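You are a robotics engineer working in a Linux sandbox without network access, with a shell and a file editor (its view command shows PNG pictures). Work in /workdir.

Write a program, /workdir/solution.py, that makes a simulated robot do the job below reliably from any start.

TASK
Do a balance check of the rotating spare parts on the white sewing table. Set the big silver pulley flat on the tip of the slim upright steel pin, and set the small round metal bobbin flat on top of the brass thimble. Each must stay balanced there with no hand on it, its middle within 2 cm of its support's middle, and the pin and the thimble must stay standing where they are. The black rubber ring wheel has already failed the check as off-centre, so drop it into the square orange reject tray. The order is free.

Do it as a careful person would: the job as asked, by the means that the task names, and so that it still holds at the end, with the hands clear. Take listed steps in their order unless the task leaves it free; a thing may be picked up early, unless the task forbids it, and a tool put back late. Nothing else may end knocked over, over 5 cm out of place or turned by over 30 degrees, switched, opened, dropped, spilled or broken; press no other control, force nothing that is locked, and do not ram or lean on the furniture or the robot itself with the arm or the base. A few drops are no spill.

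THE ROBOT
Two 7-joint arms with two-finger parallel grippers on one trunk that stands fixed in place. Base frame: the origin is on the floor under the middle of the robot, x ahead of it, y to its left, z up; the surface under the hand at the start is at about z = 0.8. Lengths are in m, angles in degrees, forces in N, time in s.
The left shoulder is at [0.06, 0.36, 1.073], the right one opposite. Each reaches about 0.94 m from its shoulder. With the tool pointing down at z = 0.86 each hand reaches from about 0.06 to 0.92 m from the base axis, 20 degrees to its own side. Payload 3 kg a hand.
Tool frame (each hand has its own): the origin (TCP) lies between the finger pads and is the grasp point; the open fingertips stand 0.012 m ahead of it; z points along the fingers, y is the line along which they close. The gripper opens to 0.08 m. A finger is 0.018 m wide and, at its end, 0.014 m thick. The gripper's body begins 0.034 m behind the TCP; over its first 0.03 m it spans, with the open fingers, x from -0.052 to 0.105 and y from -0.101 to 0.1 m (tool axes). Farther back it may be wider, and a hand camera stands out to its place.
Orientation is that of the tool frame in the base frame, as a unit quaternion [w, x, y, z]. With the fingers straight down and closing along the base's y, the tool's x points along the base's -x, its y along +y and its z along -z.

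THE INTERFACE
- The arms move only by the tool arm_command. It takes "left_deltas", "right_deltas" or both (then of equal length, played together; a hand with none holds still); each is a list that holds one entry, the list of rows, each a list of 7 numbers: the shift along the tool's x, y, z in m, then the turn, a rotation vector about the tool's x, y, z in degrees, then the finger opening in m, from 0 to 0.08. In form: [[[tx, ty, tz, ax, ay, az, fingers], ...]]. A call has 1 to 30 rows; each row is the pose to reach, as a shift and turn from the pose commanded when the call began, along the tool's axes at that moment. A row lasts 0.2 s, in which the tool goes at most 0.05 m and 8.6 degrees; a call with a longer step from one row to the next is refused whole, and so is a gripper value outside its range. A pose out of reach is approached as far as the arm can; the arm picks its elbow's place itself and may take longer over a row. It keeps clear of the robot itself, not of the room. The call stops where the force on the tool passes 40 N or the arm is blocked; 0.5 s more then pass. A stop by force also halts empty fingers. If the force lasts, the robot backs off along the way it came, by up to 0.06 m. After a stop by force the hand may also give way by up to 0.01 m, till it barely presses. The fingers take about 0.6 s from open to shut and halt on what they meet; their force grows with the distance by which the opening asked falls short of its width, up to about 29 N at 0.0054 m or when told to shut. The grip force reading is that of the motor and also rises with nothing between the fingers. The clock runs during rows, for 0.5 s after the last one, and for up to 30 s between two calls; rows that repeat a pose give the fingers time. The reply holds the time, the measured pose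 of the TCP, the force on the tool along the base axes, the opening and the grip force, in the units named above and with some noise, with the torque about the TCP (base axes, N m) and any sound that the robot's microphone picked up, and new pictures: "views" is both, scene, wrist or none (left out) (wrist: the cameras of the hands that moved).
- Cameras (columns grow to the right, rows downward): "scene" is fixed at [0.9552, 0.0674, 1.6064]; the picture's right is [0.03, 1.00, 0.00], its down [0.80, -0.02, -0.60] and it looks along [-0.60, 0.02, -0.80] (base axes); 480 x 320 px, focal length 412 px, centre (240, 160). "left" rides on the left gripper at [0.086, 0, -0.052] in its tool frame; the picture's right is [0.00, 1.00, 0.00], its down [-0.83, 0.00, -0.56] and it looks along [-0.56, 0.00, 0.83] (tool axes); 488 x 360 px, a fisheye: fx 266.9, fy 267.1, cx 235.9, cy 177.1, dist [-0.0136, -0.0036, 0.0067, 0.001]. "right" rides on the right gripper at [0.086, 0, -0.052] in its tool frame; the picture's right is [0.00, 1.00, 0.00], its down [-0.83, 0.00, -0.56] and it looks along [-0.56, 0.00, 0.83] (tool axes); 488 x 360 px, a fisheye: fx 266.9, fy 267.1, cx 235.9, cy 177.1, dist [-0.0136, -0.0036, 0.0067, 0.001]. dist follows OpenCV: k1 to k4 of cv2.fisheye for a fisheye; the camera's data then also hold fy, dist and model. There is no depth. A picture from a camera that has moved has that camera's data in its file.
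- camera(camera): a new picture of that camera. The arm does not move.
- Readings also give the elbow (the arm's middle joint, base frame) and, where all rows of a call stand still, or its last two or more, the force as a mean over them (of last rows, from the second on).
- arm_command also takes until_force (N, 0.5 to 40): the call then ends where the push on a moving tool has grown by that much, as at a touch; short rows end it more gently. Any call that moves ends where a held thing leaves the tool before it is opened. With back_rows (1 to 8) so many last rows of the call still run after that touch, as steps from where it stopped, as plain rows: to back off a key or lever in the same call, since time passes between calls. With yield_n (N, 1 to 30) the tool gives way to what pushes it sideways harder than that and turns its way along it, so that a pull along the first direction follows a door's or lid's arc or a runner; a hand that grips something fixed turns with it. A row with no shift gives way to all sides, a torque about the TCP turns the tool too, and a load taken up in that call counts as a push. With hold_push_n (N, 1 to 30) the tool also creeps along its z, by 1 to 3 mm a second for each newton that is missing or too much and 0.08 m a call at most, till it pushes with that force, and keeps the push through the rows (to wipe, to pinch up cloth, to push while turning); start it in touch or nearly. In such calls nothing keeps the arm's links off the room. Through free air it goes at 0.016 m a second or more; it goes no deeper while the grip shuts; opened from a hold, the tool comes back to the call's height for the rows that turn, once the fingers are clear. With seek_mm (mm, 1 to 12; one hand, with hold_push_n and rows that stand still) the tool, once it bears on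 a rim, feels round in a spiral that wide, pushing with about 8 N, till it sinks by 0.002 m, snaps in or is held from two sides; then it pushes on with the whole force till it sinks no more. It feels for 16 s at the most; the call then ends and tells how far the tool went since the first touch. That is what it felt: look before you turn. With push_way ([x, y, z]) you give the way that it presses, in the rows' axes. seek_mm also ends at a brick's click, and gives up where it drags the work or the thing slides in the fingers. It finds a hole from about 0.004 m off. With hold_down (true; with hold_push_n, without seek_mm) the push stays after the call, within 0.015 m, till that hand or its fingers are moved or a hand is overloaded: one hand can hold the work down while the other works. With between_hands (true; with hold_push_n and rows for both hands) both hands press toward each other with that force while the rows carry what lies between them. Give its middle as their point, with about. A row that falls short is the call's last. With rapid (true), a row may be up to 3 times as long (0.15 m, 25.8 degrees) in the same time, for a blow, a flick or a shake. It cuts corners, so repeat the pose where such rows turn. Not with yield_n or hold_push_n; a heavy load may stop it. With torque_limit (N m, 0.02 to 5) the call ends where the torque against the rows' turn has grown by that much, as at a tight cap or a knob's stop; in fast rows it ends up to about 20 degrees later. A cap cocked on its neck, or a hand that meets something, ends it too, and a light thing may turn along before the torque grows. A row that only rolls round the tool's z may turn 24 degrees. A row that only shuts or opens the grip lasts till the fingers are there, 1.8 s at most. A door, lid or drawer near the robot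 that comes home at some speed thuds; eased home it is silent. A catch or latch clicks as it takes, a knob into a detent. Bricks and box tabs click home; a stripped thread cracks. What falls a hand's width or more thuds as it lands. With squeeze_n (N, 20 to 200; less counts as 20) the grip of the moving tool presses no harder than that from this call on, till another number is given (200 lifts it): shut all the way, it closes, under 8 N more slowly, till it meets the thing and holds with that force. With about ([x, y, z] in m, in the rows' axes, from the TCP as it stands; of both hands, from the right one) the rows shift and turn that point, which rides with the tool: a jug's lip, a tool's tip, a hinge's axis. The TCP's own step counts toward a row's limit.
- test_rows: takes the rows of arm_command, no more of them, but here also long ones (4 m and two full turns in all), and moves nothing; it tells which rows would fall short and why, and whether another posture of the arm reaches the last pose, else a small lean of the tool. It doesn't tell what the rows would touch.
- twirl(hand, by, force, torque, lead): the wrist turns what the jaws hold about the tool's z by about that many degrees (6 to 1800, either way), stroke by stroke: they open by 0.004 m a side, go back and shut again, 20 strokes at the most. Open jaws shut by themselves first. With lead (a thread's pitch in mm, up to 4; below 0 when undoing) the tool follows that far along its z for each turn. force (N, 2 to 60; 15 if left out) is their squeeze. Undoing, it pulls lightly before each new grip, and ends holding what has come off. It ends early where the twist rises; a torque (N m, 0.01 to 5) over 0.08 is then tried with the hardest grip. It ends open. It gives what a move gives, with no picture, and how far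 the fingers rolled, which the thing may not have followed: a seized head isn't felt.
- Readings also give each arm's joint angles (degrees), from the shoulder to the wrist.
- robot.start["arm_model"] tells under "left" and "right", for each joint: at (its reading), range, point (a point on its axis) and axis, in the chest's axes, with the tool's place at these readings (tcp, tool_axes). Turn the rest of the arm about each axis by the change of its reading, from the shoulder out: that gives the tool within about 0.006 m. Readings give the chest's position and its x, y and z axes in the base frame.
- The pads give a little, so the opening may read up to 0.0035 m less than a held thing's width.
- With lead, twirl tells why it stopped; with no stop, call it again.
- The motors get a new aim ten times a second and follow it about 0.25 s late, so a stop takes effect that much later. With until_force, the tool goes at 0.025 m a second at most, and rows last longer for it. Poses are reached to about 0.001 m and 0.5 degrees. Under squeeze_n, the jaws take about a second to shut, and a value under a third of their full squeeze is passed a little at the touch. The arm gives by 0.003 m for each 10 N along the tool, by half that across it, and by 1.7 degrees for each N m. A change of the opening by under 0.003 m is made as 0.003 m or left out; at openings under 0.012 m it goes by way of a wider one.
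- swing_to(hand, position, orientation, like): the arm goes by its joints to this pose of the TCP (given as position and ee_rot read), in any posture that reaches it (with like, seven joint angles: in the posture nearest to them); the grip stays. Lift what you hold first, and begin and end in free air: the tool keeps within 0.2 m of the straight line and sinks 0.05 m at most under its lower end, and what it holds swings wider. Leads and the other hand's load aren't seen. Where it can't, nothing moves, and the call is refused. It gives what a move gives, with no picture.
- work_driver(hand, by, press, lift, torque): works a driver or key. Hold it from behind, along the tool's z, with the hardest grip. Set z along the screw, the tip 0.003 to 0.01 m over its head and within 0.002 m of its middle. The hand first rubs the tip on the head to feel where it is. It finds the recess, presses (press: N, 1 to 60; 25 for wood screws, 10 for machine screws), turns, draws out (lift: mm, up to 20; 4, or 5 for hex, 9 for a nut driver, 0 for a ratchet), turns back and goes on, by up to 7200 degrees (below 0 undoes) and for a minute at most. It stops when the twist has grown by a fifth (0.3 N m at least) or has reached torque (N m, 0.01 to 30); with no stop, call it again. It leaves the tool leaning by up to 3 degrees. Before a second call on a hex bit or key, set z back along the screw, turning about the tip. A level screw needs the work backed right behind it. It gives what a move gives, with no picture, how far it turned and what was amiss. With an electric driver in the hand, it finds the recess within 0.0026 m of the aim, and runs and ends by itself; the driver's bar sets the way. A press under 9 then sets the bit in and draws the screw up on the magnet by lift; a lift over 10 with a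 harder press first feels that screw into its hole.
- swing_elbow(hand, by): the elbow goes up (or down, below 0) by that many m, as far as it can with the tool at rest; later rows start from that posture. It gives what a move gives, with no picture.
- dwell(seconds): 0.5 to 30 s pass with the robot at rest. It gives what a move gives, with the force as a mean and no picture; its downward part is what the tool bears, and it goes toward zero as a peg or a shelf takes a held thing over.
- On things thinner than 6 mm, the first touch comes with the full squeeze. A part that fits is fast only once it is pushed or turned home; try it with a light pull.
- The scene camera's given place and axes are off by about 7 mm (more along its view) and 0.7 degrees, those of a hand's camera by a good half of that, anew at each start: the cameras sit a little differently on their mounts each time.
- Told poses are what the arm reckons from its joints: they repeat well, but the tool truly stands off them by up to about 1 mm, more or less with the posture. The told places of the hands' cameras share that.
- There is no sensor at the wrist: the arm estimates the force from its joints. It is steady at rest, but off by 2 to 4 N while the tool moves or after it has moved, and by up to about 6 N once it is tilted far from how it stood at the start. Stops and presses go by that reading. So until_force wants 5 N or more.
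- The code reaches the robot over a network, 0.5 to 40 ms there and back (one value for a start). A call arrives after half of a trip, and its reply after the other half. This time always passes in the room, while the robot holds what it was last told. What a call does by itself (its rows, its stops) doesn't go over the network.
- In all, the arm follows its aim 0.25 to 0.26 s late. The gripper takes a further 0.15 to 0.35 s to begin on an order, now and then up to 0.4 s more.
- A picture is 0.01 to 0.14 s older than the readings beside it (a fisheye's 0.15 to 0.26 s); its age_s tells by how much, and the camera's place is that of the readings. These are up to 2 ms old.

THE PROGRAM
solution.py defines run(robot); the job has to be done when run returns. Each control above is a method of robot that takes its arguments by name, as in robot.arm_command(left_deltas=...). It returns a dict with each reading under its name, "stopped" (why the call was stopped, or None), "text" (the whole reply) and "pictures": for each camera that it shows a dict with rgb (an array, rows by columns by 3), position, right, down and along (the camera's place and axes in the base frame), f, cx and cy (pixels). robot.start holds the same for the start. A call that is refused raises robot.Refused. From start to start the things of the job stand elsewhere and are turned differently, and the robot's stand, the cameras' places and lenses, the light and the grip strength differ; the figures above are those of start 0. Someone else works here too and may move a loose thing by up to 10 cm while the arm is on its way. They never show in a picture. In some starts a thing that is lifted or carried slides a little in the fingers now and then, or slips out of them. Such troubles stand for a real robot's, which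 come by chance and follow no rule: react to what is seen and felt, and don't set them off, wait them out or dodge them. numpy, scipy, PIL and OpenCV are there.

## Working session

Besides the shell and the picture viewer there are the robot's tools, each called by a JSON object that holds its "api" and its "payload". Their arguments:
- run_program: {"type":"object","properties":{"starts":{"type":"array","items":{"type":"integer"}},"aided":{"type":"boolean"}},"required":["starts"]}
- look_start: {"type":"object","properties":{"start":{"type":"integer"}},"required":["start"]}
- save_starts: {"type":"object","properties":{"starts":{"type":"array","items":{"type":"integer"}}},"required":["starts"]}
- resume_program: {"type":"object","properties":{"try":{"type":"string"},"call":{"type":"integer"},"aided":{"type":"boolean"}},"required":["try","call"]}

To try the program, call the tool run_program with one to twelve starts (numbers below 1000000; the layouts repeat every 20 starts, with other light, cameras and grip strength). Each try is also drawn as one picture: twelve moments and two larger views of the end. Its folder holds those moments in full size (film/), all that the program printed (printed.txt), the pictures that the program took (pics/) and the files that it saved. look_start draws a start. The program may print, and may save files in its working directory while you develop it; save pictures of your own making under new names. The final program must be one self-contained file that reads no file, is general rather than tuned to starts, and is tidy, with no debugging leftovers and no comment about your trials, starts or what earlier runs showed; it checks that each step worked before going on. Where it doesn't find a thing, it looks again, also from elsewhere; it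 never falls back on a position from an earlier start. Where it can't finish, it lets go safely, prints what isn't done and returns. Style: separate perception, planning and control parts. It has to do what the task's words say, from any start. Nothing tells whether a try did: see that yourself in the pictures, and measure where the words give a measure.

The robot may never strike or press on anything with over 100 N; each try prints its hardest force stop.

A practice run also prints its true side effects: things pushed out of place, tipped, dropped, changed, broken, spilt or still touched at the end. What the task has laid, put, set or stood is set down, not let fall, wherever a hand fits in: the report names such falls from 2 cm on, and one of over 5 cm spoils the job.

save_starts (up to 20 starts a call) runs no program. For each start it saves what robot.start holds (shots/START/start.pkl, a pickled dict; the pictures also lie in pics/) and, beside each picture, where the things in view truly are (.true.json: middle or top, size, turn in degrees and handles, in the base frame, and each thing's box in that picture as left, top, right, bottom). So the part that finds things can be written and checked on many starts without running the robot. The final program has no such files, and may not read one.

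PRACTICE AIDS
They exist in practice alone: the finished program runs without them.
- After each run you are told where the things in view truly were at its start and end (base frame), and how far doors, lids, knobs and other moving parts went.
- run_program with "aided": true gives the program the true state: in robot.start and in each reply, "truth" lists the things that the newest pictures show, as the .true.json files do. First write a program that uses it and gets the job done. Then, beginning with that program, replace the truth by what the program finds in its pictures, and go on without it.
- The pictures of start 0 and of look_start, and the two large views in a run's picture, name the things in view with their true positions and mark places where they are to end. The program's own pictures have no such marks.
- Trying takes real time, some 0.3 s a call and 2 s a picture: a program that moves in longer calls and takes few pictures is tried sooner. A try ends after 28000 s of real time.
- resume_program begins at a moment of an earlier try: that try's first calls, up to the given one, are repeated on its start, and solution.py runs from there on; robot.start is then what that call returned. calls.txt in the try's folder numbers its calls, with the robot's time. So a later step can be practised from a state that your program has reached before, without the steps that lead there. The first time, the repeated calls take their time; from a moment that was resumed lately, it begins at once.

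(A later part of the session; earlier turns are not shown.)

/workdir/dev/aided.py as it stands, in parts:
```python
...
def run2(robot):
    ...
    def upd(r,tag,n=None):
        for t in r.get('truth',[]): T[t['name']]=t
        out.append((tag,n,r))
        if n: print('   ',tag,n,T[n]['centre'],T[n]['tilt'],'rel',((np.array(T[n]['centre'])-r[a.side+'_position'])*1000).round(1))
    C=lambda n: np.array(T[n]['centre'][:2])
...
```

```bash
cd /workdir; mkdir -p src; cat > src/p0_head.py <<'EOF'
"""Balance check of spare parts on a sewing table.

The rubber ring goes into the reject tray, the bobbin onto the thimble and the
pulley onto the pin. Things are found by fitting their outlines to the edges in
the hand cameras' pictures; the same sightings calibrate the cameras' mounts.
Lengths are in metres and angles in degrees unless a name says otherwise.
"""
from dataclasses import dataclass, field

import cv2
import numpy as np
from scipy import ndimage
from scipy.optimize import least_squares, minimize
from scipy.spatial.transform import Rotation

TABLE_Z = 0.8
UP = np.array([0.0, 0.0, 1.0])
SHOULDERS = {"left": np.array([0.06, 0.36, 1.073]), "right": np.array([0.06, -0.36, 1.073])}
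FINGERTIP = 0.012
FULL_OPENING = 0.08


def turn(axis, degrees):
    return Rotation.from_euler(axis, degrees, degrees=True).as_matrix()


def above(xy, height=0.0):
    """The point at that height over the table."""
    return np.array([xy[0], xy[1], TABLE_Z + height])


def length(vectors):
    return np.linalg.norm(vectors, axis=-1)


EOF
cat > src/p1_shapes.py <<'EOF'
# ---------------------------------------------------------------------------
# Perception: shapes and pictures
# ---------------------------------------------------------------------------

class Shape:
    """A turned part, given by its section: (radius, height) corners in mm, counter-clockwise.

    `creases` are the corners that show as a line even where they are not on the silhouette.
    """

    CELL = 0.0002

    def __init__(self, section, creases):
        self.section = np.array(section) / 1000.0
        self.creases = creases
        self.radius, self.height = self.section.max(axis=0)
        cells = np.int32(np.round(self.section / self.CELL))
        solid = np.zeros(cells.max(axis=0)[::-1] + 3, np.uint8)
        self.solid = ndimage.binary_erosion(cv2.fillPoly(solid, [cells], 1), border_value=1)

    def outline(self, eye, spacing):
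        """Points and tangents of the edges that show from `eye`, all in the part's own frame."""
        sides = np.roll(self.section, -1, axis=0) - self.section
        spread, bearing = np.hypot(eye[0], eye[1]), np.arctan2(eye[1], eye[0])
        points, tangents = [], []
        for corner, ((radius, height), side) in enumerate(zip(self.section, sides)):
            if radius == 0:
                continue
            angles = np.linspace(0, 2 * np.pi, max(12, int(2 * np.pi * radius / spacing)), endpoint=False)
            facing = [dz * (spread * np.cos(angles) - radius) > dr * (eye[2] - height)
                      for dr, dz in (sides[corner - 1], side)]
            shown = facing[0] | facing[1] if corner in self.creases else facing[0] ^ facing[1]
            cos, sin = np.cos(angles[shown] + bearing), np.sin(angles[shown] + bearing)
            points.append(np.column_stack([radius * cos, radius * sin, np.full(len(cos), height)]))
            tangents.append(np.column_stack([-sin, cos, np.zeros(len(cos))]))
            grazing = side[0] * (eye[2] - height) + side[1] * radius
            count = int(length(side) * spread / length(eye) / spacing)
            if count and abs(grazing) < abs(side[1]) * spread:
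                for angle in bearing + np.array([-1, 1]) * np.arccos(grazing / (side[1] * spread)):
                    frame = np.array([[np.cos(angle), np.sin(angle), 0], UP])
                    along = (np.arange(count)[:, None] + 0.5) / count
                    points.append((self.section[corner] + along * side) @ frame)
                    tangents.append(np.tile(side @ frame / length(side), (count, 1)))
        points, tangents = np.vstack(points), np.vstack(tangents)
        shown = ~self._hidden(points, eye)
        return points[shown], tangents[shown]

    def _hidden(self, points, eye):
        rays = (eye - points) / length(eye - points)[:, None]
        steps = np.geomspace(0.0008, 2 * self.radius + self.height, 24)
        probes = points + steps[:, None, None] * rays
        rows = np.clip(np.round(probes[..., 2] / self.CELL), -1, self.solid.shape[0] - 1).astype(int)
        columns = np.minimum(np.round(length(probes[..., :2]) / self.CELL), self.solid.shape[1] - 1).astype(int)
        return self.solid[rows, columns].any(axis=0)


SHAPES = {
    "pulley": Shape([(0, 0), (30, 0), (30, 2), (21, 7), (21, 9), (30, 14), (30, 16), (10, 16), (10, 23),
                     (9, 24), (0, 24)], creases={1, 2, 5, 6, 8, 9}),
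    "ring": Shape([(12.4, 0), (15.6, 0), (17.5, 2), (17.5, 5), (15.6, 7), (12.4, 7), (10.5, 5), (10.5, 2)],
                  creases=set()),
    "thimble": Shape([(0, 0), (9, 0), (9, 2), (8.3, 2.5), (6.5, 18), (4.5, 21), (0, 21)], creases={5}),
    "bobbin": Shape([(2.8, 0), (10.4, 0), (10.4, 9), (2.8, 9)], creases={2, 3}),
    "pin": Shape([(0, 0), (7, 0), (7, 16), (4, 19), (4, 34), (0, 34)], creases={2, 3, 4}),
}


def sample(image, pixels):
    """Interpolated values of an image at a 2-d array of (column, row) places; zero outside."""
    return cv2.remap(image, np.float32(pixels), None, cv2.INTER_LINEAR)


def edge_field(rgb):
    """Thin edges at twice the picture's resolution, as (cos, sin) of twice their normal's angle.

    The doubled angle makes light-on-dark and dark-on-light alike, which shiny parts need.
    Any edge well over the picture's grain has a strength of about one.
    """
    mix = np.float32([[1 / 3, 1 / 3, 1 / 3], [0.4, 0.1, -0.5]])
    channels = cv2.resize(np.float32(rgb) @ mix.T, None, fx=2, fy=2, interpolation=cv2.INTER_CUBIC)
    detail = cv2.GaussianBlur(channels, None, 1.8) - 0.7 * cv2.GaussianBlur(channels, None, 9)
    gy, gx = np.gradient(detail, axis=(0, 1))
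    doubled = np.dstack([(gx * gx - gy * gy).sum(axis=2), (2 * gx * gy).sum(axis=2)])
    energy = np.hypot(doubled[..., 0], doubled[..., 1])
    angle = np.arctan2(doubled[..., 1], doubled[..., 0]) / 2
    normal = np.dstack([np.cos(angle), np.sin(angle)])
    pixels = np.float32(np.dstack(np.indices(energy.shape)[::-1]))
    ridge = (energy > sample(energy, pixels + normal)) & (energy >= sample(energy, pixels - normal))
    grain = 30 * np.percentile(energy[::4, ::4], 30) + 0.03
    blur = 1.8
    thin = doubled * (ridge / (energy + grain))[..., None]
    return np.float32(cv2.GaussianBlur(thin, None, blur) * blur * np.sqrt(2 * np.pi))


class View:
    """A hand camera's picture. `mount` is that camera's shared correction: shift, then turn in radians."""

    def __init__(self, picture, mount, tcp, axes, opening):
        self.rgb = np.float32(picture["rgb"])
        self.edges = edge_field(picture["rgb"])
        self.mount, self.tcp, self.axes = mount, tcp, axes
        self.told_eye = np.array(picture["position"], float)
        self.told_axes = np.column_stack([picture[name] for name in ("right", "down", "along")])
        self.focal = np.array([picture["f"], picture["fy"]])
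        self.centre = np.array([picture["cx"], picture["cy"]])
        self.lens = np.append(np.array(picture["dist"])[::-1], 1.0)
        self.clear = self._clear_of_hand(opening)

    @property
    def eye(self):
        return self.told_eye + self.told_axes @ self.mount[:3]

    def project(self, points):
        local = (points - self.eye) @ (self.told_axes @ cv2.Rodrigues(self.mount[3:])[0])
        off_axis = np.maximum(length(local[..., :2]), 1e-9)
        angle = np.minimum(np.arctan2(off_axis, local[..., 2]), 1.5)
        bent = angle * np.polyval(self.lens, angle ** 2)
        return self.centre + self.focal * local[..., :2] * (bent / off_axis)[..., None]

    def pixel_size(self, point):
        return length(point - self.eye) / self.focal[0]

    def shows(self, points):
        return sample(self.clear, self.project(np.atleast_2d(points))[None])[0] > 0.99

    def colours(self, points):
        return sample(self.rgb, self.project(np.atleast_2d(points))[None])[0]

    def _clear_of_hand(self, opening):
        """One where the picture shows the room, zero where it shows the gripper or its own border."""
        clear = np.zeros(self.rgb.shape[:2], np.float32)
        clear[3:-3, 3:-3] = 1
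        finger = [(0.0, 0.013), (0.016, 0.013), (0.030, -0.022), (0.030, -0.04), (0.0, -0.04)]
        blocks = [[(x, sign * (opening / 2 + y), z) for x in (-0.010, 0.011) for y, z in finger] for sign in (-1, 1)]
        blocks += [[(x, y + dy, z) for x in (-0.03, 0.021) for dy in (0, 0.02) for z in (-0.033, -0.06)]
                   for y in np.arange(-0.11, 0.1, 0.02)]
        for block in blocks:
            corners = self.project(self.tcp + np.array(block) @ self.axes.T)
            cv2.fillConvexPoly(clear, cv2.convexHull(np.int32(np.round(corners))), 0)
        return clear


class Template:
    """A shape's outline as one view would show it at a pose, for scoring poses close to that one."""

    def __init__(self, view, shape, foot, axes=np.eye(3)):
        self.view, self.foot = view, foot
        self.pixel_size = view.pixel_size(foot)
        spacing = max(2 * self.pixel_size, shape.radius / 10)
        points, tangents = shape.outline((view.eye - foot) @ axes, spacing)
        points, tangents = foot + points @ axes.T, tangents @ axes.T
        shown = view.shows(points)
        self.share = shown.mean()
        self.points = points[shown]
        self.pixels = view.project(self.points)
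        run = view.project(self.points + 1e-4 * tangents[shown]) - self.pixels
        doubled = 2 * np.arctan2(run[:, 0], -run[:, 1])
        self.normals = np.float32(np.column_stack([np.cos(doubled), np.sin(doubled)]))

    def _score(self, pixels):
        found = sample(self.view.edges, 2 * pixels + 0.5)
        return found.reshape(len(found), -1) @ self.normals.ravel() / len(self.normals)

    def scan(self, shifts):
        """How well the outline matches, up to about one, at each of many small shifts."""
        slopes = [(self.view.project(self.points + 1e-4 * axis) - self.pixels).ravel() / 1e-4 for axis in np.eye(3)]
        moves = np.float32(shifts) @ np.float32(slopes)
        return self._score(np.float32(self.pixels) + moves.reshape(len(shifts), -1, 2))

    def polish(self, directions, hinge=None):
        """The nearest best match by shifts along `directions` and a tilt about `hinge`: foot, turn, score."""
        middle = self.points.mean(axis=0)
        lever = length(self.points - middle).mean()
        count = len(directions) + (hinge is not None)

        def motion(steps):
            tilt = np.zeros(3) if hinge is None else hinge * steps[-1] * self.pixel_size / lever
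            return middle + self.pixel_size * steps[:len(directions)] @ directions, cv2.Rodrigues(tilt)[0]

        def mismatch(steps):
            place, tilt = motion(steps)
            return -self._score(self.view.project(place + (self.points - middle) @ tilt.T)[None])[0]

        simplex = np.vstack([np.zeros(count), 0.7 * np.eye(count)])
        best = minimize(mismatch, simplex[0], method="Nelder-Mead",
                        options={"initial_simplex": simplex, "xatol": 0.03, "fatol": 1e-3})
        place, tilt = motion(best.x)
        return place + tilt @ (self.foot - middle), tilt, -best.fun


def lattice(step, *spans):
    """All points with that step within the (low, high) spans, one span for each axis."""
    ticks = [np.arange(low, high + step / 2, step) for low, high in spans]
    return np.stack(np.meshgrid(*ticks, indexing="ij"), axis=-1)


def fit_upright(view, shape, foot, reach):
    """The best place and score of an upright shape within `reach` of `foot`, at the same height."""
    template = Template(view, shape, foot)
    if template.share < 0.7:
        return foot, None
    shifts = lattice(0.8 * template.pixel_size, (-reach, reach), (-reach, reach), (0, 0)).reshape(-1, 3)
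    template = Template(view, shape, foot + shifts[np.argmax(template.scan(shifts))])
    if template.share < 0.7:
        return foot, None
    foot, _, score = template.polish(np.eye(3)[:2])
    return foot, score


EOF
cat > dev/lib.py <<'EOF'
import glob,pickle,sys,time
exec(''.join(open(f).read() for f in sorted(glob.glob('/workdir/src/p*.py'))))
NAME={'pulley':'new small pulley','pin':'press die','bobbin':'full bobbin','thimble':'new thimble','ring':'new winder tyre','tray':'counting cup'}
SHORT={v:k for k,v in NAME.items()}
def quatR(q): return Rotation.from_quat([q[1],q[2],q[3],q[0]]).as_matrix()
def mkview(r,side,mounts):
    v=View(r['pictures'][side],mounts[side],np.array(r[side+'_position']),quatR(r[side+'_ee_rot']),r[side+'_opening']); v.side=side
    v.truth={SHORT[t['name']]:t for t in r.get('truth',[]) if t['name'] in SHORT}
    return v
def overlay(v,shape,foot,axes=np.eye(3),size=300):
    t=Template(v,shape,foot,axes); c=t.pixels.mean(0).round(); w=int(np.abs(t.pixels-c).max()*1.3+4)
    k=size/(2*w); M=np.array([[k,0,size/2-k*c[0]],[0,k,size/2-k*c[1]]])
    im=cv2.warpAffine(np.uint8(v.rgb[:,:,::-1]),M,(size,size),flags=cv2.INTER_CUBIC)
    for p in t.pixels: cv2.circle(im,tuple(np.int32(np.round((M[:,:2]@p+M[:,2])*8))),8,(0,255,0),-1,cv2.LINE_AA,3)
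    return im
def montage(ims,n,path):
    ims=list(ims)+[ims[0]*0]*(-len(ims)%n); cv2.imwrite(path,np.vstack([np.hstack(ims[i:i+n]) for i in range(0,len(ims),n)]))
EOF
cat > dev/t1.py <<'EOF'
from lib import *
V=pickle.load(open('/workdir/runs/003_start0/views.pkl','rb'))
m={'left':np.zeros(6)}; ims=[]
for n,r in V:
    if n=='hand': continue
    t0=time.time(); v=mkview(r,'left',m); t1=time.time(); k=SHORT[n]; c=above(v.truth[k]['centre'])
    f,s=fit_upright(v,SHAPES[k],c,0.007); print(k,((f-c)*1000).round(1),round(s,2),round(t1-t0,2),round(time.time()-t1,3))
    ims.append(overlay(v,SHAPES[k],f))
montage(ims,5,'/workdir/dev/a.png')
EOF
cd dev; python3 t1.py
```

```text
pulley [-1.2 -1.5  0. ] 0.64 0.14 0.008
pulley [-0.9 -1.1  0. ] 0.42 0.1 0.01
pulley [-0.8 -0.9  0. ] 0.3 0.1 0.01
pulley [-1.  -0.4  0. ] 0.51 0.11 0.013
pulley [-0.7  0.3  0. ] 0.46 0.11 0.012
pin [ 0.9 -2.   0. ] 0.52 0.12 0.006
pin [-0.5 -0.6  0. ] 0.51 0.11 0.009
pin [-0.  -1.1  0. ] 0.5 0.11 0.009
pin [-0.3 -0.1  0. ] 0.51 0.11 0.009
pin [-1.4  0.2  0. ] 0.48 0.11 0.009
thimble [-2.6 -1.2  0. ] 0.78 0.11 0.006
thimble [-1.1 -0.8  0. ] 0.6 0.11 0.009
thimble [-0.  -0.6  0. ] 0.44 0.11 0.008
thimble [-0.7  0.3  0. ] 0.63 0.12 0.009
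thimble [-1.1  0.3  0. ] 0.66 0.12 0.011
bobbin [-1.3 -2.1  0. ] 0.79 0.13 0.006
bobbin [-0.9 -0.5  0. ] 0.7 0.13 0.012
bobbin [ 0.2 -1.5  0. ] 0.54 0.12 0.011
bobbin [-0.3  0.2  0. ] 0.78 0.12 0.011
bobbin [-0.3 -0.1  0. ] 0.67 0.11 0.012
ring [-1.1 -0.9  0. ] 0.59 0.12 0.01
ring [-1.6 -0.9  0. ] 0.31 0.13 0.013
ring [-0.3  0.7  0. ] 0.31 0.12 0.01
ring [-0.9  0.   0. ] 0.41 0.12 0.01
ring [-1.8  0.2  0. ] 0.33 0.11 0.008
```

View /workdir/dev/a.png

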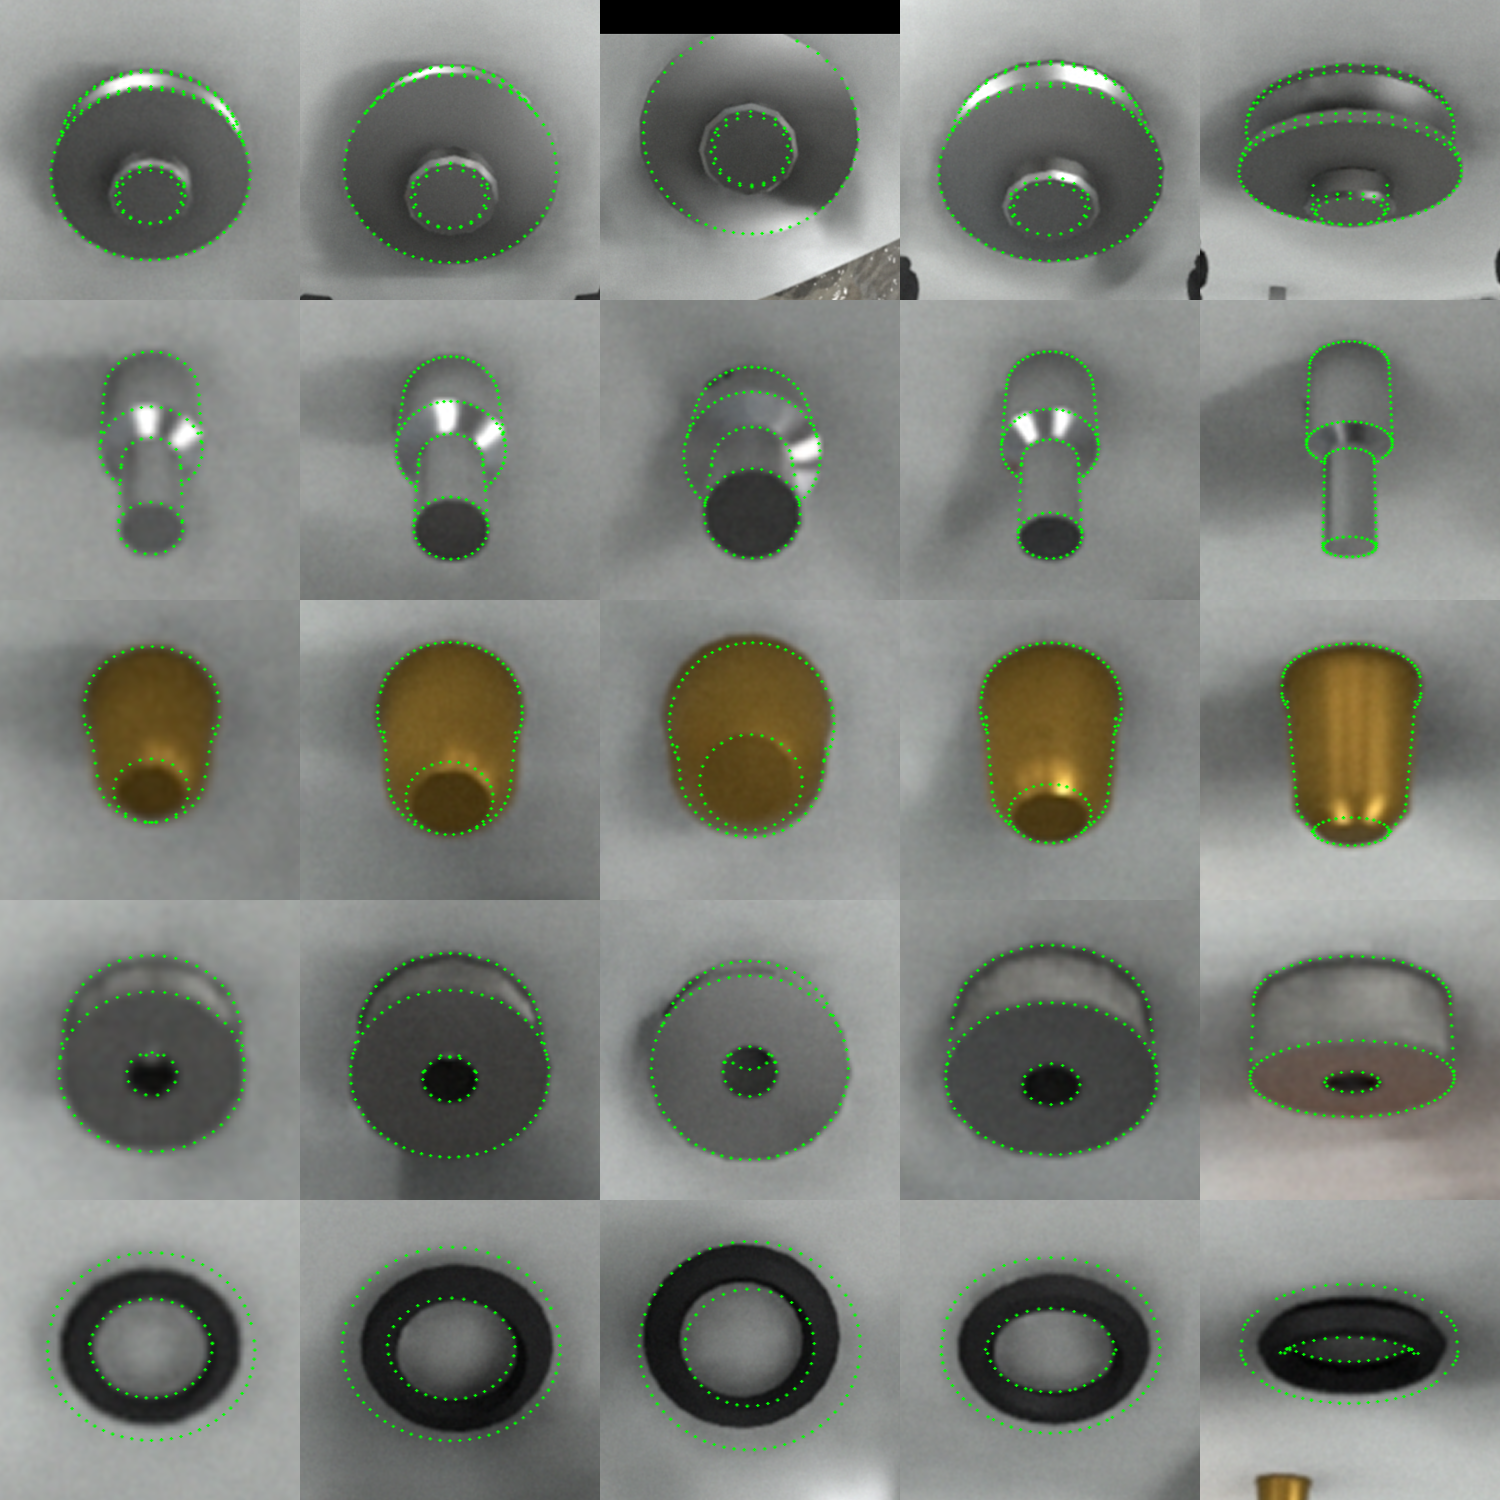

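```bash
cd /workdir; python3 - <<'EOF'
s=open('src/p1_shapes.py').read()
s=s.replace('''    def pixel_size(self, point):''','''    def slopes(self, points):
        """How the points' pixels move with a shift along each of the base's three axes."""
        pixels = self.project(points)
        return np.array([(self.project(points + 1e-4 * axis) - pixels).ravel() / 1e-4 for axis in np.eye(3)])

    def pixel_size(self, point):''')
s=s.replace('''        slopes = [(self.view.project(self.points + 1e-4 * axis) - self.pixels).ravel() / 1e-4 for axis in np.eye(3)]
        moves = np.float32(shifts) @ np.float32(slopes)
''','''        moves = np.float32(shifts) @ np.float32(self.view.slopes(self.points))
''')
open('src/p1_shapes.py','w').write(s)
EOF
cat > dev/dims.py <<'EOF'
from lib import *
def mk(n,p):
    if n=='pulley': R,a,b,c,h,h1,h2,t=p; return Shape([(0,0),(R,0),(R,a),(21,7),(21,9),(R,b),(R,c),(h,c),(h,h1),(h2,t),(0,t)],{1,2,5,6,8,9})
    if n=='ring': ri,ro,h,c,d=p; return Shape([(ri+c,0),(ro-c,0),(ro,d),(ro,h-d),(ro-c,h),(ri+c,h),(ri,h-d),(ri,d)],set())
    if n=='thimble': R,a,r1,r2,z2,r3,t=p; return Shape([(0,0),(R,0),(R,a),(r1,a+.5),(r2,z2),(r3,t),(0,t)],{5})
    if n=='bobbin': ri,r0,ro,h=p; return Shape([(ri,0),(r0,0),(ro,h),(ri,h)],{2,3})
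    if n=='pin': R,a,r,b,t=p; return Shape([(0,0),(R,0),(R,a),(r,b),(r,t),(0,t)],{2,3,4})
P={'pulley':[30,2,14,16,12,23,11,24],'ring':[9.8,15.3,6.5,1.3,1.6],'thimble':[9,2,8.3,6.7,18,4.5,21],'bobbin':[2.8,10.4,10.4,9],'pin':[7,16,4,19,34]}
S={n:mk(n,p) for n,p in P.items()}
runs=[]
for d in ['004_start1','004_start3','005_start2','005_start5','005_start7','005_start8','005_start9','005_start16','005_start15']:
    V=pickle.load(open(f'/workdir/runs/{d}/views.pkl','rb')); m={'left':np.zeros(6),'right':np.zeros(6)}; tr={}
    for tag,n,r in V:
        if tag not in('survey','sup','part','down','beside'): continue
        side=[k for k in r['pictures']][0]; v=mkview(r,side,m)
        for k,t in v.truth.items():
            if k=='tray' or t['foot_top_z'][0]>0.8015: continue
            c=above(t['centre'])
            if length(c-v.eye)>(0.33 if tag=='survey' else 0.2) or not v.shows(c)[0]: continue
            tr.setdefault((k,round(c[0],2),round(c[1],2)),dict(n=k,foot=c.copy(),true=c,views=[]))['views'].append(v)
    runs.append((d,m,list(tr.values())))
def adjust(m,tracks,reach):
    n=12+2*len(tracks); A=[];b=[]
    for k,t in enumerate(tracks):
        t['ok']=[]
        for v in t['views']:
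            f,s=fit_upright(v,S[t['n']],t['foot'],reach)
            if s is None or s<0.3: continue
            lift=UP*S[t['n']].height*0.7; p=t['foot']+lift; J=v.slopes(p).T; sig=np.hypot(0.3,0.00025/v.pixel_size(p))
            a=np.zeros((2,n)); o=0 if v.side=='left' else 6
            a[:,o:o+3]=-J@v.told_axes; a[:,o+3:o+6]=J@np.cross(p-v.eye,v.told_axes.T).T; a[:,12+2*k:14+2*k]=J[:,:2]
            A.append(a/sig); b.append(J@(f-t['foot'])/sig); t['ok'].append(v)
    A=np.array(A);b=np.array(b); pr=np.zeros(n)+1; pr[:12]=np.tile(np.repeat([1/.003,1/.006],3),2); cur=np.zeros(n); cur[:12]=np.r_[m['left'],m['right']]
    w=np.ones(len(b))
    for i in range(8):
        x=np.linalg.lstsq(np.vstack([(A*w[:,None,None]).reshape(-1,n),np.diag(pr)]),np.r_[(b*w[:,None]).ravel(),-pr*cur],rcond=None)[0]
        e=length(A@x-b); w=1/np.sqrt(1+(e/2)**2)
    m['left']+=x[:6]; m['right']+=x[6:12]
    for k,t in enumerate(tracks): t['foot'][:2]+=x[12+2*k:14+2*k]
    return np.median(e),e.max(),len(e)
np.set_printoptions(linewidth=200,suppress=True)
for it in range(4):
    for d,m,tr in runs:
        if it==0: adjust(m,tr,0.01)
        res=adjust(m,tr,0.004)
        if it==3: print(d,np.round(res,2),(m['left']*1000).round(1),(m['right']*1000).round(1),[round(float(length(t['foot']-t['true']))*1000,1) for t in tr])
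    for n in P:
        obs=[(v,t['foot']) for d,m,tr in runs for t in tr if t['n']==n for v in t['ok'] if length(v.eye-t['foot'])<0.15][:40]
        def sc(p):
            sh=mk(n,p); return np.mean([(lambda T:T._score(T.pixels[None])[0])(Template(v,sh,f)) for v,f in obs])
        p=np.array(P[n],float)
        for i in range(len(p)):
            ds=np.array([-.4,-.2,0,.2,.4]); y=[sc(p+np.eye(len(p))[i]*e) for e in ds]; c=np.polyfit(ds,y,2)
            p[i]+=np.clip(-c[1]/2/c[0],-.4,.4) if c[0]<0 else ds[np.argmax(y)]
        P[n]=p; S[n]=mk(n,p)
        if it>=2: print(n,p.round(2),round(sc(p),3))
ims=[overlay(v,S[n],t['foot'],size=240) for n in P for d,m,tr in runs[:6] for t in tr if t['n']==n for v in [min(t['ok'],key=lambda v:length(v.eye-t['foot']))]]
montage(ims,6,'/workdir/dev/a.png')
EOF
cd dev; time python3 dims.py; free -g | head -2
```

```text
pulley [29.81  2.67 12.8  15.74 11.58 22.39 10.77 23.99] 0.564
ring [ 9.79 15.01  5.95  1.65  2.19] 0.761
thimble [ 9.08  1.89  8.89  6.79 17.48  3.97 21.21] 0.628
bobbin [ 2.6  10.2  10.44  9.19] 0.593
pin [ 6.86 15.74  3.85 20.2  33.84] 0.397
004_start1 [ 1.54 12.66 38.  ] [ 0.9 -1.6  7.3 -0.5  3.8 -8.8] [ 1.8  1.1 -7.  -2.2 -0.  -2.9] [0.7, 0.5, 0.1, 0.6, 0.4]
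004_start3 [ 1.61 11.56 31.  ] [  0.6  -3.   -2.  -10.1   1.6  -2.3] [ 3.8  0.3  5.4 -2.9  0.9  0.9] [0.4, 0.3, 0.4, 0.7, 0.3]
005_start2 [ 1.2   6.09 31.  ] [ 0.6  1.2 -9.5  2.5  2.5  1.5] [ 0.9  0.4  4.6 -7.9  1.3 -6.6] [0.6, 0.3, 0.2, 1.0, 0.2]
005_start5 [ 1.08  9.04 28.  ] [ 0.6  0.  -1.6 -4.6  2.6 -5. ] [ 3.1  0.4  3.9 -9.7  5.3 -0.3] [0.5, 1.4, 0.5, 0.5, 0.1]
005_start7 [ 1.39 13.38 39.  ] [ 1.6  0.2  2.5 -1.1  1.8  7.4] [ 4.1 -2.   5.   1.  -5.9 -2. ] [2.0, 1.3, 1.0, 1.3, 0.3, 0.7]
005_start8 [ 1.17 31.63 29.  ] [ -0.1  -3.9  -0.7  -8.    1.3 -18.8] [ 1.2  1.7  8.9 -1.2  5.6  0.2] [0.3, 0.2, 0.9, 3.7, 0.3, 21.0, 0.0, 2.8]
005_start9 [ 2.03 11.69 39.  ] [ 0.2 -3.  -5.4 -9.7  5.5  3.7] [ 2.4  0.3 -0.5 -1.1  2.1 -1.4] [0.7, 0.3, 0.4, 0.3, 0.4, 0.0, 1.6]
005_start16 [ 1.96 11.67 32.  ] [ 0.  -4.9 -0.6  6.9 -6.1 -0.3] [ 3.1 -1.   0.8 -7.1  7.   9.8] [0.8, 0.4, 0.6, 4.4, 2.0, 1.5]
005_start15 [ 1.15 17.79 30.  ] [-1.6  1.9 -0.7 -6.1 -2.8  7.1] [5.2 1.7 7.4 4.7 0.3 0.1] [0.8, 0.9, 0.1, 0.8, 1.1]
pulley [29.79  2.58 12.76 15.69 11.58 22.33 10.77 23.93] 0.566
ring [ 9.72 15.06  5.91  1.7   2.3 ] 0.766
thimble [ 9.11  1.61  8.96  6.82 17.42  3.97 21.21] 0.626
bobbin [ 2.61 10.17 10.43  9.24] 0.594
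pin [ 6.86 15.73  3.84 20.6  33.82] 0.398
               total        used        free      shared  buff/cache   available
Mem:               3           0           3           0           0           3
real	1m5.130s
user	1m7.874s
sys	0m3.292s
```

```bash
cd /workdir/dev; python3 - <<'EOF'
s=open('dims.py').read()
a=s.index("for d in ['004"); b=s.index("        side=[k")
s=s[:a]+"""for d in ['003_start0','002_start0']:
    V=pickle.load(open(f'/workdir/runs/{d}/views.pkl','rb')); m={'left':np.zeros(6),'right':np.zeros(6)}; tr={}
    for i,(n,r) in enumerate(V[:-1]):
        tag='x'
        if n=='hand' or (d[:3]=='003' and i%5==0): continue
"""+s[b:]
s=s.replace("P={'pulley':[30,2,14,16,12,23,11,24],'ring':[9.8,15.3,6.5,1.3,1.6],'thimble':[9,2,8.3,6.7,18,4.5,21]","P={'pulley':[29.8,2.6,13,15.8,11.6,22.5,10.8,24],'ring':[9.8,15,6,1.7,2.2],'thimble':[9,2,8.3,6.7,18,4,21]")
s=s.replace("if it>=2: print(n","if it>=3: print(n").replace("for v in [min(t['ok'],key=lambda v:length(v.eye-t['foot']))]]","for v in sorted(t['ok'],key=lambda v:length(v.eye-t['foot']))[1:4]]")
open('dims2.py','w').write(s)
EOF
python3 dims2.py
```

```text
003_start0 [ 0.55  2.33 25.  ] [ 0.7  0.4  2.  -0.9 -2.6  8.2] [ 0.  0.  0. -0.  0.  0.] [0.1, 0.1, 0.1, 0.1, 0.2]
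002_start0 [ 0.59  1.57 26.  ] [ 1.1  0.1  2.2 -3.4 -2.5  7.6] [-0.  0.  0.  0.  0.  0.] [0.8, 0.4, 0.2, 0.3, 0.4]
pulley [29.81  3.11 13.33 16.28 11.66 23.02 10.53 24.54] 0.645
ring [ 9.55 15.18  6.04  1.9   2.55] 0.805
thimble [ 9.08  1.16  8.84  6.74 17.68  3.85 21.06] 0.795
bobbin [ 2.65 10.42 10.41  8.88] 0.727
pin [ 6.86 16.09  3.84 19.14 34.48] 0.486
```

View /workdir/dev/a.png

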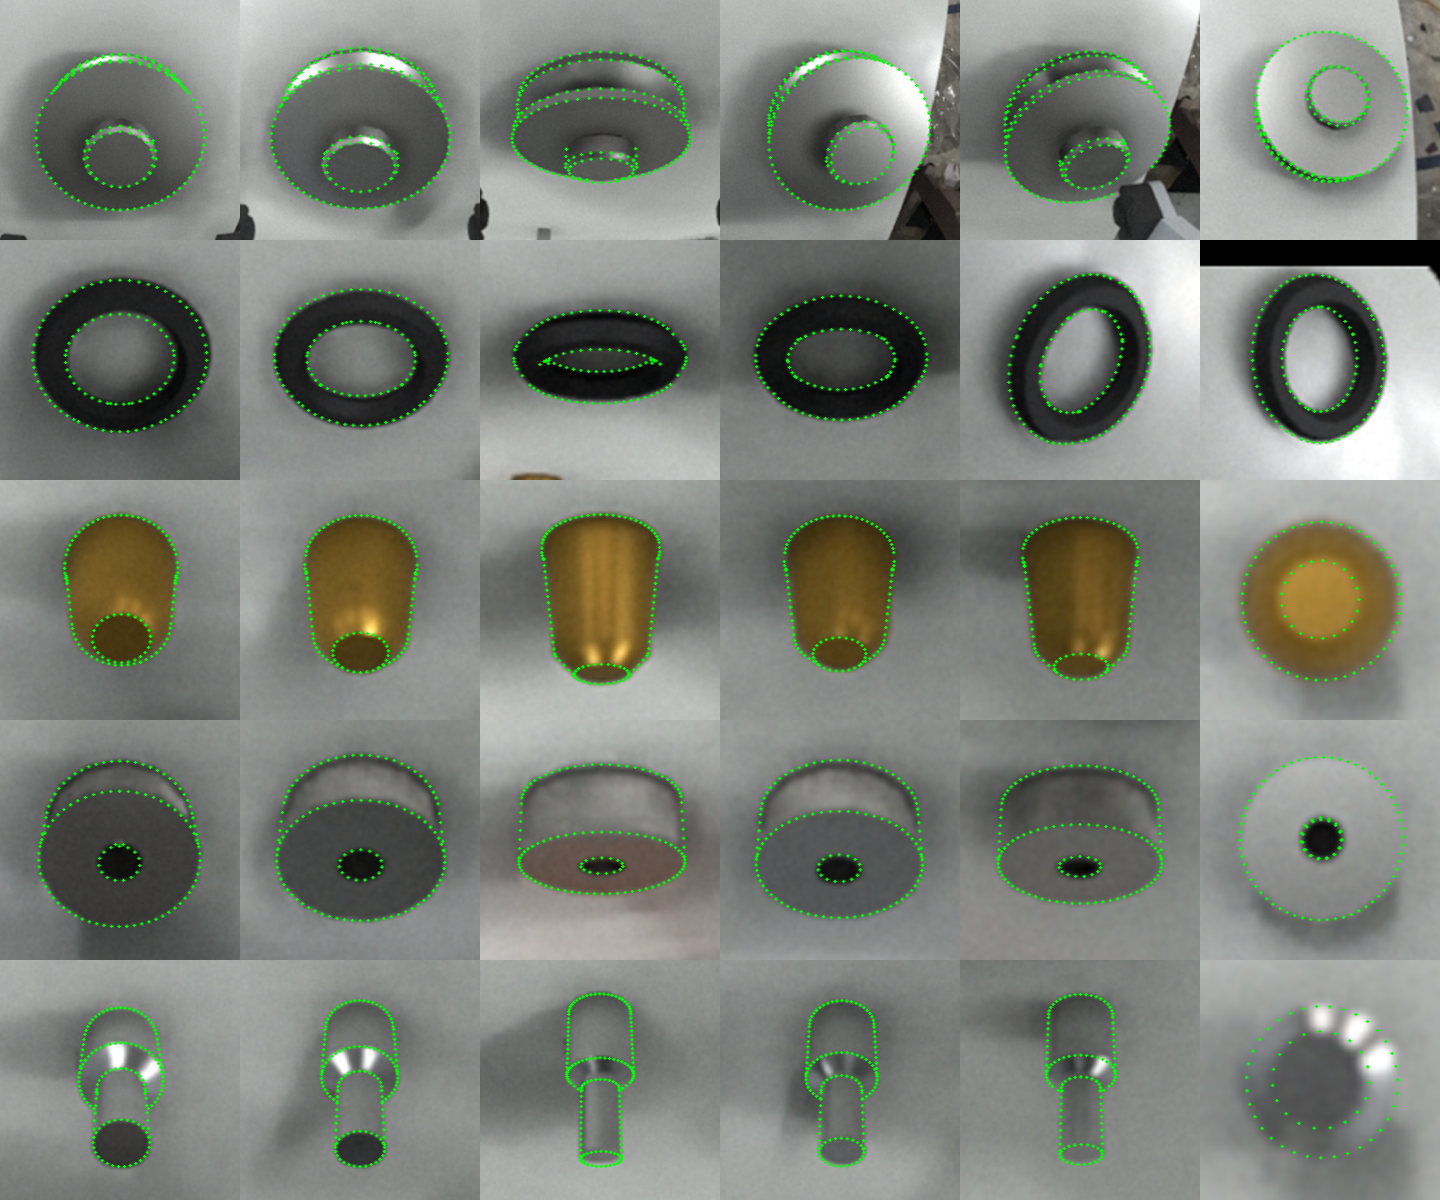

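```bash
cd /workdir; python3 - <<'EOF'
s=open('src/p1_shapes.py').read()
a=s.index('SHAPES = {'); b=s.index('def sample(')
s=s[:a]+'''SHAPES = {
    "pulley": Shape([(0, 0), (29.8, 0), (29.8, 3), (21, 7), (21, 9), (29.8, 13), (29.8, 16), (11.65, 16),
                     (11.65, 22.5), (10.6, 24), (0, 24)], creases={1, 2, 5, 6, 8, 9}),
    "ring": Shape([(11.4, 0), (13.4, 0), (15.2, 2.4), (15.2, 3.6), (13.4, 6), (11.4, 6), (9.6, 3.6), (9.6, 2.4)],
                  creases=set()),
    "thimble": Shape([(0, 0), (9, 0), (9, 1.3), (8.7, 1.8), (6.75, 17.6), (3.9, 21), (0, 21)], creases={5}),
    "bobbin": Shape([(2.65, 0), (10.4, 0), (10.4, 8.9), (2.65, 8.9)], creases={2, 3}),
    "pin": Shape([(0, 0), (6.85, 0), (6.85, 16), (3.85, 19), (3.85, 34), (0, 34)], creases={2, 3, 4}),
}
TRAY_SIDE = 0.08
TRAY_HEIGHT = 0.035


'''+s[b:]
s=s.replace('''        moves = np.float32(shifts) @ np.float32(self.view.slopes(self.points))
        return self._score(np.float32(self.pixels) + moves.reshape(len(shifts), -1, 2))
''','''        view, foot = self.view, self.foot
        moves = (np.float32(shifts) @ np.float32(view.slopes(self.points))).reshape(len(shifts), -1, 2)
        bend = view.project(foot + shifts) - view.project(foot) - shifts @ view.slopes(foot)
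        return self._score(np.float32(self.pixels) + moves + np.float32(bend)[:, None])
''')
open('src/p1_shapes.py','w').write(s)
EOF
cat > src/p2_search.py <<'EOF'
# ---------------------------------------------------------------------------
# Perception: the table and the search for things on it
# ---------------------------------------------------------------------------

def circle(centre, radius, count=16):
    angles = np.linspace(0, 2 * np.pi, count, endpoint=False)
    return centre + radius * np.column_stack([np.cos(angles), np.sin(angles), np.zeros(count)])


def largest_patch(mask):
    labels, count = ndimage.label(mask)
    return labels == 1 + np.argmax(np.bincount(labels.ravel())[1:]) if count else mask


def is_orange(tint):
    return (tint[..., 1] < 0.6 * tint[..., 0]) & (tint[..., 2] < 0.5 * tint[..., 0]) & (tint[..., 0] > 0.15)


def is_brass(tint):
    return (tint[..., 1] > 0.6 * tint[..., 0]) & (tint[..., 2] < 0.65 * tint[..., 0])


def is_grey(tint):
    return tint.min(axis=-1) > 0.8 * tint.max(axis=-1)


class TableMap:
    """A plan of the table from several high views: its top, what is bare of it and what is orange."""

    CELL = 0.0025
    CELLS = lattice(CELL, (0.15, 0.95), (-0.42, 0.52), (TABLE_Z, TABLE_Z))[:, :, 0]

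    def __init__(self, views):
        seen, plain, rim_seen, orange = (np.zeros(self.CELLS.shape[:2]) for _ in range(4))
        for view in views:
            sharp = length(self.CELLS - view.eye) < 1.75 * (view.eye[2] - TABLE_Z)
            pixels, rim_pixels = view.project(self.CELLS), view.project(self.CELLS + TRAY_HEIGHT * UP)
            shown = sharp & (sample(cv2.erode(view.clear, np.ones((9, 9))), pixels) > 0.99)
            shade = np.log(cv2.GaussianBlur(view.rgb.mean(axis=2), None, 1.0) + 5)
            rough = sample(cv2.dilate(np.hypot(*np.gradient(shade)), np.ones((5, 5))), pixels) > 0.035
            colours = sample(view.rgb, pixels)
            smooth = colours[shown & ~rough]
            if not len(smooth):
                continue
            brightness = smooth.sum(axis=1)
            white = np.median(smooth[brightness >= 0.7 * np.percentile(brightness, 90)], axis=0)
            seen += shown
            plain += shown & ~rough & is_grey(colours / white) & (colours.sum(axis=2) > 0.55 * white.sum())
            rim_shown = sharp & (sample(view.clear, rim_pixels) > 0.99)
            rim_seen += rim_shown
            orange += rim_shown & is_orange(sample(view.rgb, rim_pixels) / white)
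        self.bare = largest_patch(ndimage.binary_opening(plain > 0.6 * seen, iterations=2))
        self.top = np.zeros(self.bare.shape, np.uint8)
        if self.bare.any():
            cv2.fillConvexPoly(self.top, cv2.convexHull(cv2.findNonZero(np.uint8(self.bare))), 1)
        self.top = self.top > 0
        self.orange = (orange > 0.7 * rim_seen) & ndimage.binary_dilation(self.top, iterations=30)

    def cell(self, points):
        index = np.round((np.asarray(points)[..., :2] - self.CELLS[0, 0, :2]) / self.CELL).astype(int)
        return tuple(np.moveaxis(np.clip(index, 0, np.array(self.bare.shape) - 1), -1, 0))

    def tray_corners(self):
        """The corners of the orange square, or None."""
        patch = largest_patch(ndimage.binary_fill_holes(ndimage.binary_closing(self.orange, iterations=2)))
        if patch.sum() * self.CELL ** 2 < 0.6 * TRAY_SIDE ** 2:
            return None
        box = cv2.minAreaRect(np.float32(self.CELLS[patch][:, :2]))
        return cv2.boxPoints(box) if np.all(np.abs(np.array(box[1]) - TRAY_SIDE) < 0.018) else None


def has_colours_of(name, view, foot):
    """Whether the colours inside a fitted outline are those of that part."""
    shape = SHAPES[name]
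    top = foot + shape.height * UP
    around = view.colours(circle(above(foot), shape.radius + 0.012))
    white = around[np.argsort(around.sum(axis=1))[9:14]].mean(axis=0) + 1
    if name == "thimble":
        return is_brass(np.median(view.colours(circle((foot + top) / 2, 0.004)), axis=0) / white)
    if name == "ring":
        return np.percentile(view.colours(circle((foot + top) / 2, 0.0125)) / white, 75) < 0.5
    face = np.median(view.colours(circle(top, 0.65 * shape.radius)), axis=0) / white
    if name == "bobbin" and (view.colours(top) / white).mean() > 0.85 * face.mean():
        return False
    return face.min() > 0.6 * face.max()


def search(name, views, places, slack):
    """The likeliest places of a part among `places`, best first, as (score, foot).

    Each view may be off by `slack`, since the cameras' mounts are only roughly known.
    """
    shape, tile, step = SHAPES[name], 0.04, 0.001
    half = tile / 2 + slack
    shifts = lattice(step, (-half, half), (-half, half), (0, 0))[:, :, 0]
    border = int(round(slack / step))
    inner = np.s_[border:len(shifts) - border, border:len(shifts) - border]
    candidates = []
    for centre in np.unique(np.round(places[:, :2] / tile), axis=0) * tile:
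        foot = above(centre)
        nearest = sorted((view for view in views if view.shows(circle(foot, tile / 2 + shape.radius, 8)).all()),
                         key=lambda view: view.pixel_size(foot))[:3]
        maps = [Template(view, shape, foot).scan(shifts.reshape(-1, 3)).reshape(shifts.shape[:2]) for view in nearest]
        if maps:
            agreed = np.mean([ndimage.maximum_filter(scores, 2 * border + 1) for scores in maps], axis=0)
            agreed = ndimage.uniform_filter(agreed, 3)[inner] + 0.05 * maps[0][inner]
            candidates.append((agreed.max(), foot + shifts[inner].reshape(-1, 3)[np.argmax(agreed)], nearest))
    found = []
    for _, foot, nearest in sorted(candidates, key=lambda candidate: -candidate[0])[:10]:
        fits = [fit for view in nearest for fit in [fit_upright(view, shape, foot, 2 * slack)]
                if fit[1] is not None and has_colours_of(name, view, fit[0])]
        if fits:
            score = sum(score for _, score in fits) / (len(nearest) + 0.3)
            found.append((score, np.median([place for place, _ in fits], axis=0)))
    return sorted(found, key=lambda hit: -hit[0])


EOF
cat > dev/t2.py <<'EOF'
from lib import *
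ims=[]
for d in sorted(glob.glob('/workdir/runs/00[45]_*')):
    V=pickle.load(open(d+'/views.pkl','rb')); m={'left':np.zeros(6),'right':np.zeros(6)}
    vs=[mkview(r,list(r['pictures'])[0],m) for tag,n,r in V if tag=='survey']
    T={}
    for v in vs: T.update(v.truth)
    t0=time.time(); tm=TableMap(vs); t1=time.time()
    im=np.uint8(np.dstack([tm.top*120+tm.bare*100]*3)); im[tm.orange]=(0,120,255); ims.append(im)
    c=tm.tray_corners(); line=d[-7:]+' tray %s'%(None if c is None else round(length(c.mean(0)-T['tray']['centre'][:2])*1000))
    places=tm.CELLS[ndimage.binary_erosion(tm.top,iterations=3)&~tm.bare]
    for n in SHAPES:
        f=search(n,vs,places,0.005); c=above(T[n]['centre'])
        good=[(s,length(p-c)) for s,p in f if length(p-c)<0.015]
        bad=[(s,p) for s,p in f if length(p-c)>=0.015]
        line+=' | %s %s'%(n[:3],'%.2f e%d'%(good[0][0],good[0][1]*1000) if good else 'MISS')
        if bad:
            near=[k[:3] for k in T if length(bad[0][1]-above(T[k]['centre']))<0.035]
            line+=' (%.2f%s)'%(bad[0][0],near[0] if near else ''); cv2.putText(im,n[:2],tuple(int(q) for q in tm.cell(bad[0][1])[::-1]),0,0.4,(0,0,255))
    print(line,'%.1f %.1f'%(t1-t0,time.time()-t1))
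montage(ims,4,'/workdir/dev/a.png')
EOF
cd dev; python3 t2.py
```

```text
_start1 tray 28 | pul 0.44 e3 (0.19bob) | rin 0.73 e10 (0.33rin) | thi 0.69 e7 | bob 0.54 e1 (0.09rin) | pin 0.42 e6 (0.31thi) 0.3 4.8
_start3 tray 0 | pul 0.63 e1 (0.20) | rin 0.76 e6 | thi 0.77 e4 | bob 0.62 e0 (0.10) | pin 0.50 e2 (0.33rin) 0.3 5.4
start12 tray 11 | pul 0.60 e3 (0.16) | rin 0.89 e4 | thi 0.65 e5 | bob 0.57 e3 (0.07pin) | pin 0.46 e3 (0.26pul) 0.4 4.5
start15 tray None | pul 0.58 e6 (0.16) | rin 0.86 e3 | thi 0.61 e2 | bob 0.52 e7 (0.10pin) | pin 0.44 e3 (0.21pul) 0.4 4.2
start16 tray 6 | pul 0.33 e2 (0.16) | rin 0.86 e6 | thi 0.48 e7 | bob 0.63 e5 (0.07) | pin 0.39 e5 (0.18rin) 0.3 4.5
_start2 tray 5 | pul 0.63 e1 (0.21rin) | rin 0.89 e3 | thi 0.63 e1 | bob 0.54 e4 | pin 0.39 e1 (0.33rin) 0.3 4.9
_start5 tray 2 | pul 0.39 e0 (0.20) | rin 0.89 e3 | thi 0.68 e7 | bob 0.52 e3 | pin 0.41 e1 (0.24bob) 0.3 6.2
_start7 tray 5 | pul 0.62 e1 (0.16) | rin 0.88 e1 | thi 0.76 e1 (0.21) | bob 0.56 e4 | pin 0.44 e3 (0.22rin) 0.4 4.7
_start8 tray 6 | pul 0.56 e13 (0.14) | rin 0.84 e5 | thi 0.62 e6 (0.21) | bob 0.43 e3 | pin 0.44 e5 (0.24rin) 0.4 3.8
_start9 tray 6 | pul 0.52 e1 (0.15) | rin 0.82 e2 | thi 0.77 e3 | bob 0.61 e2 (0.08) | pin 0.39 e4 (0.28thi) 0.3 4.5
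```

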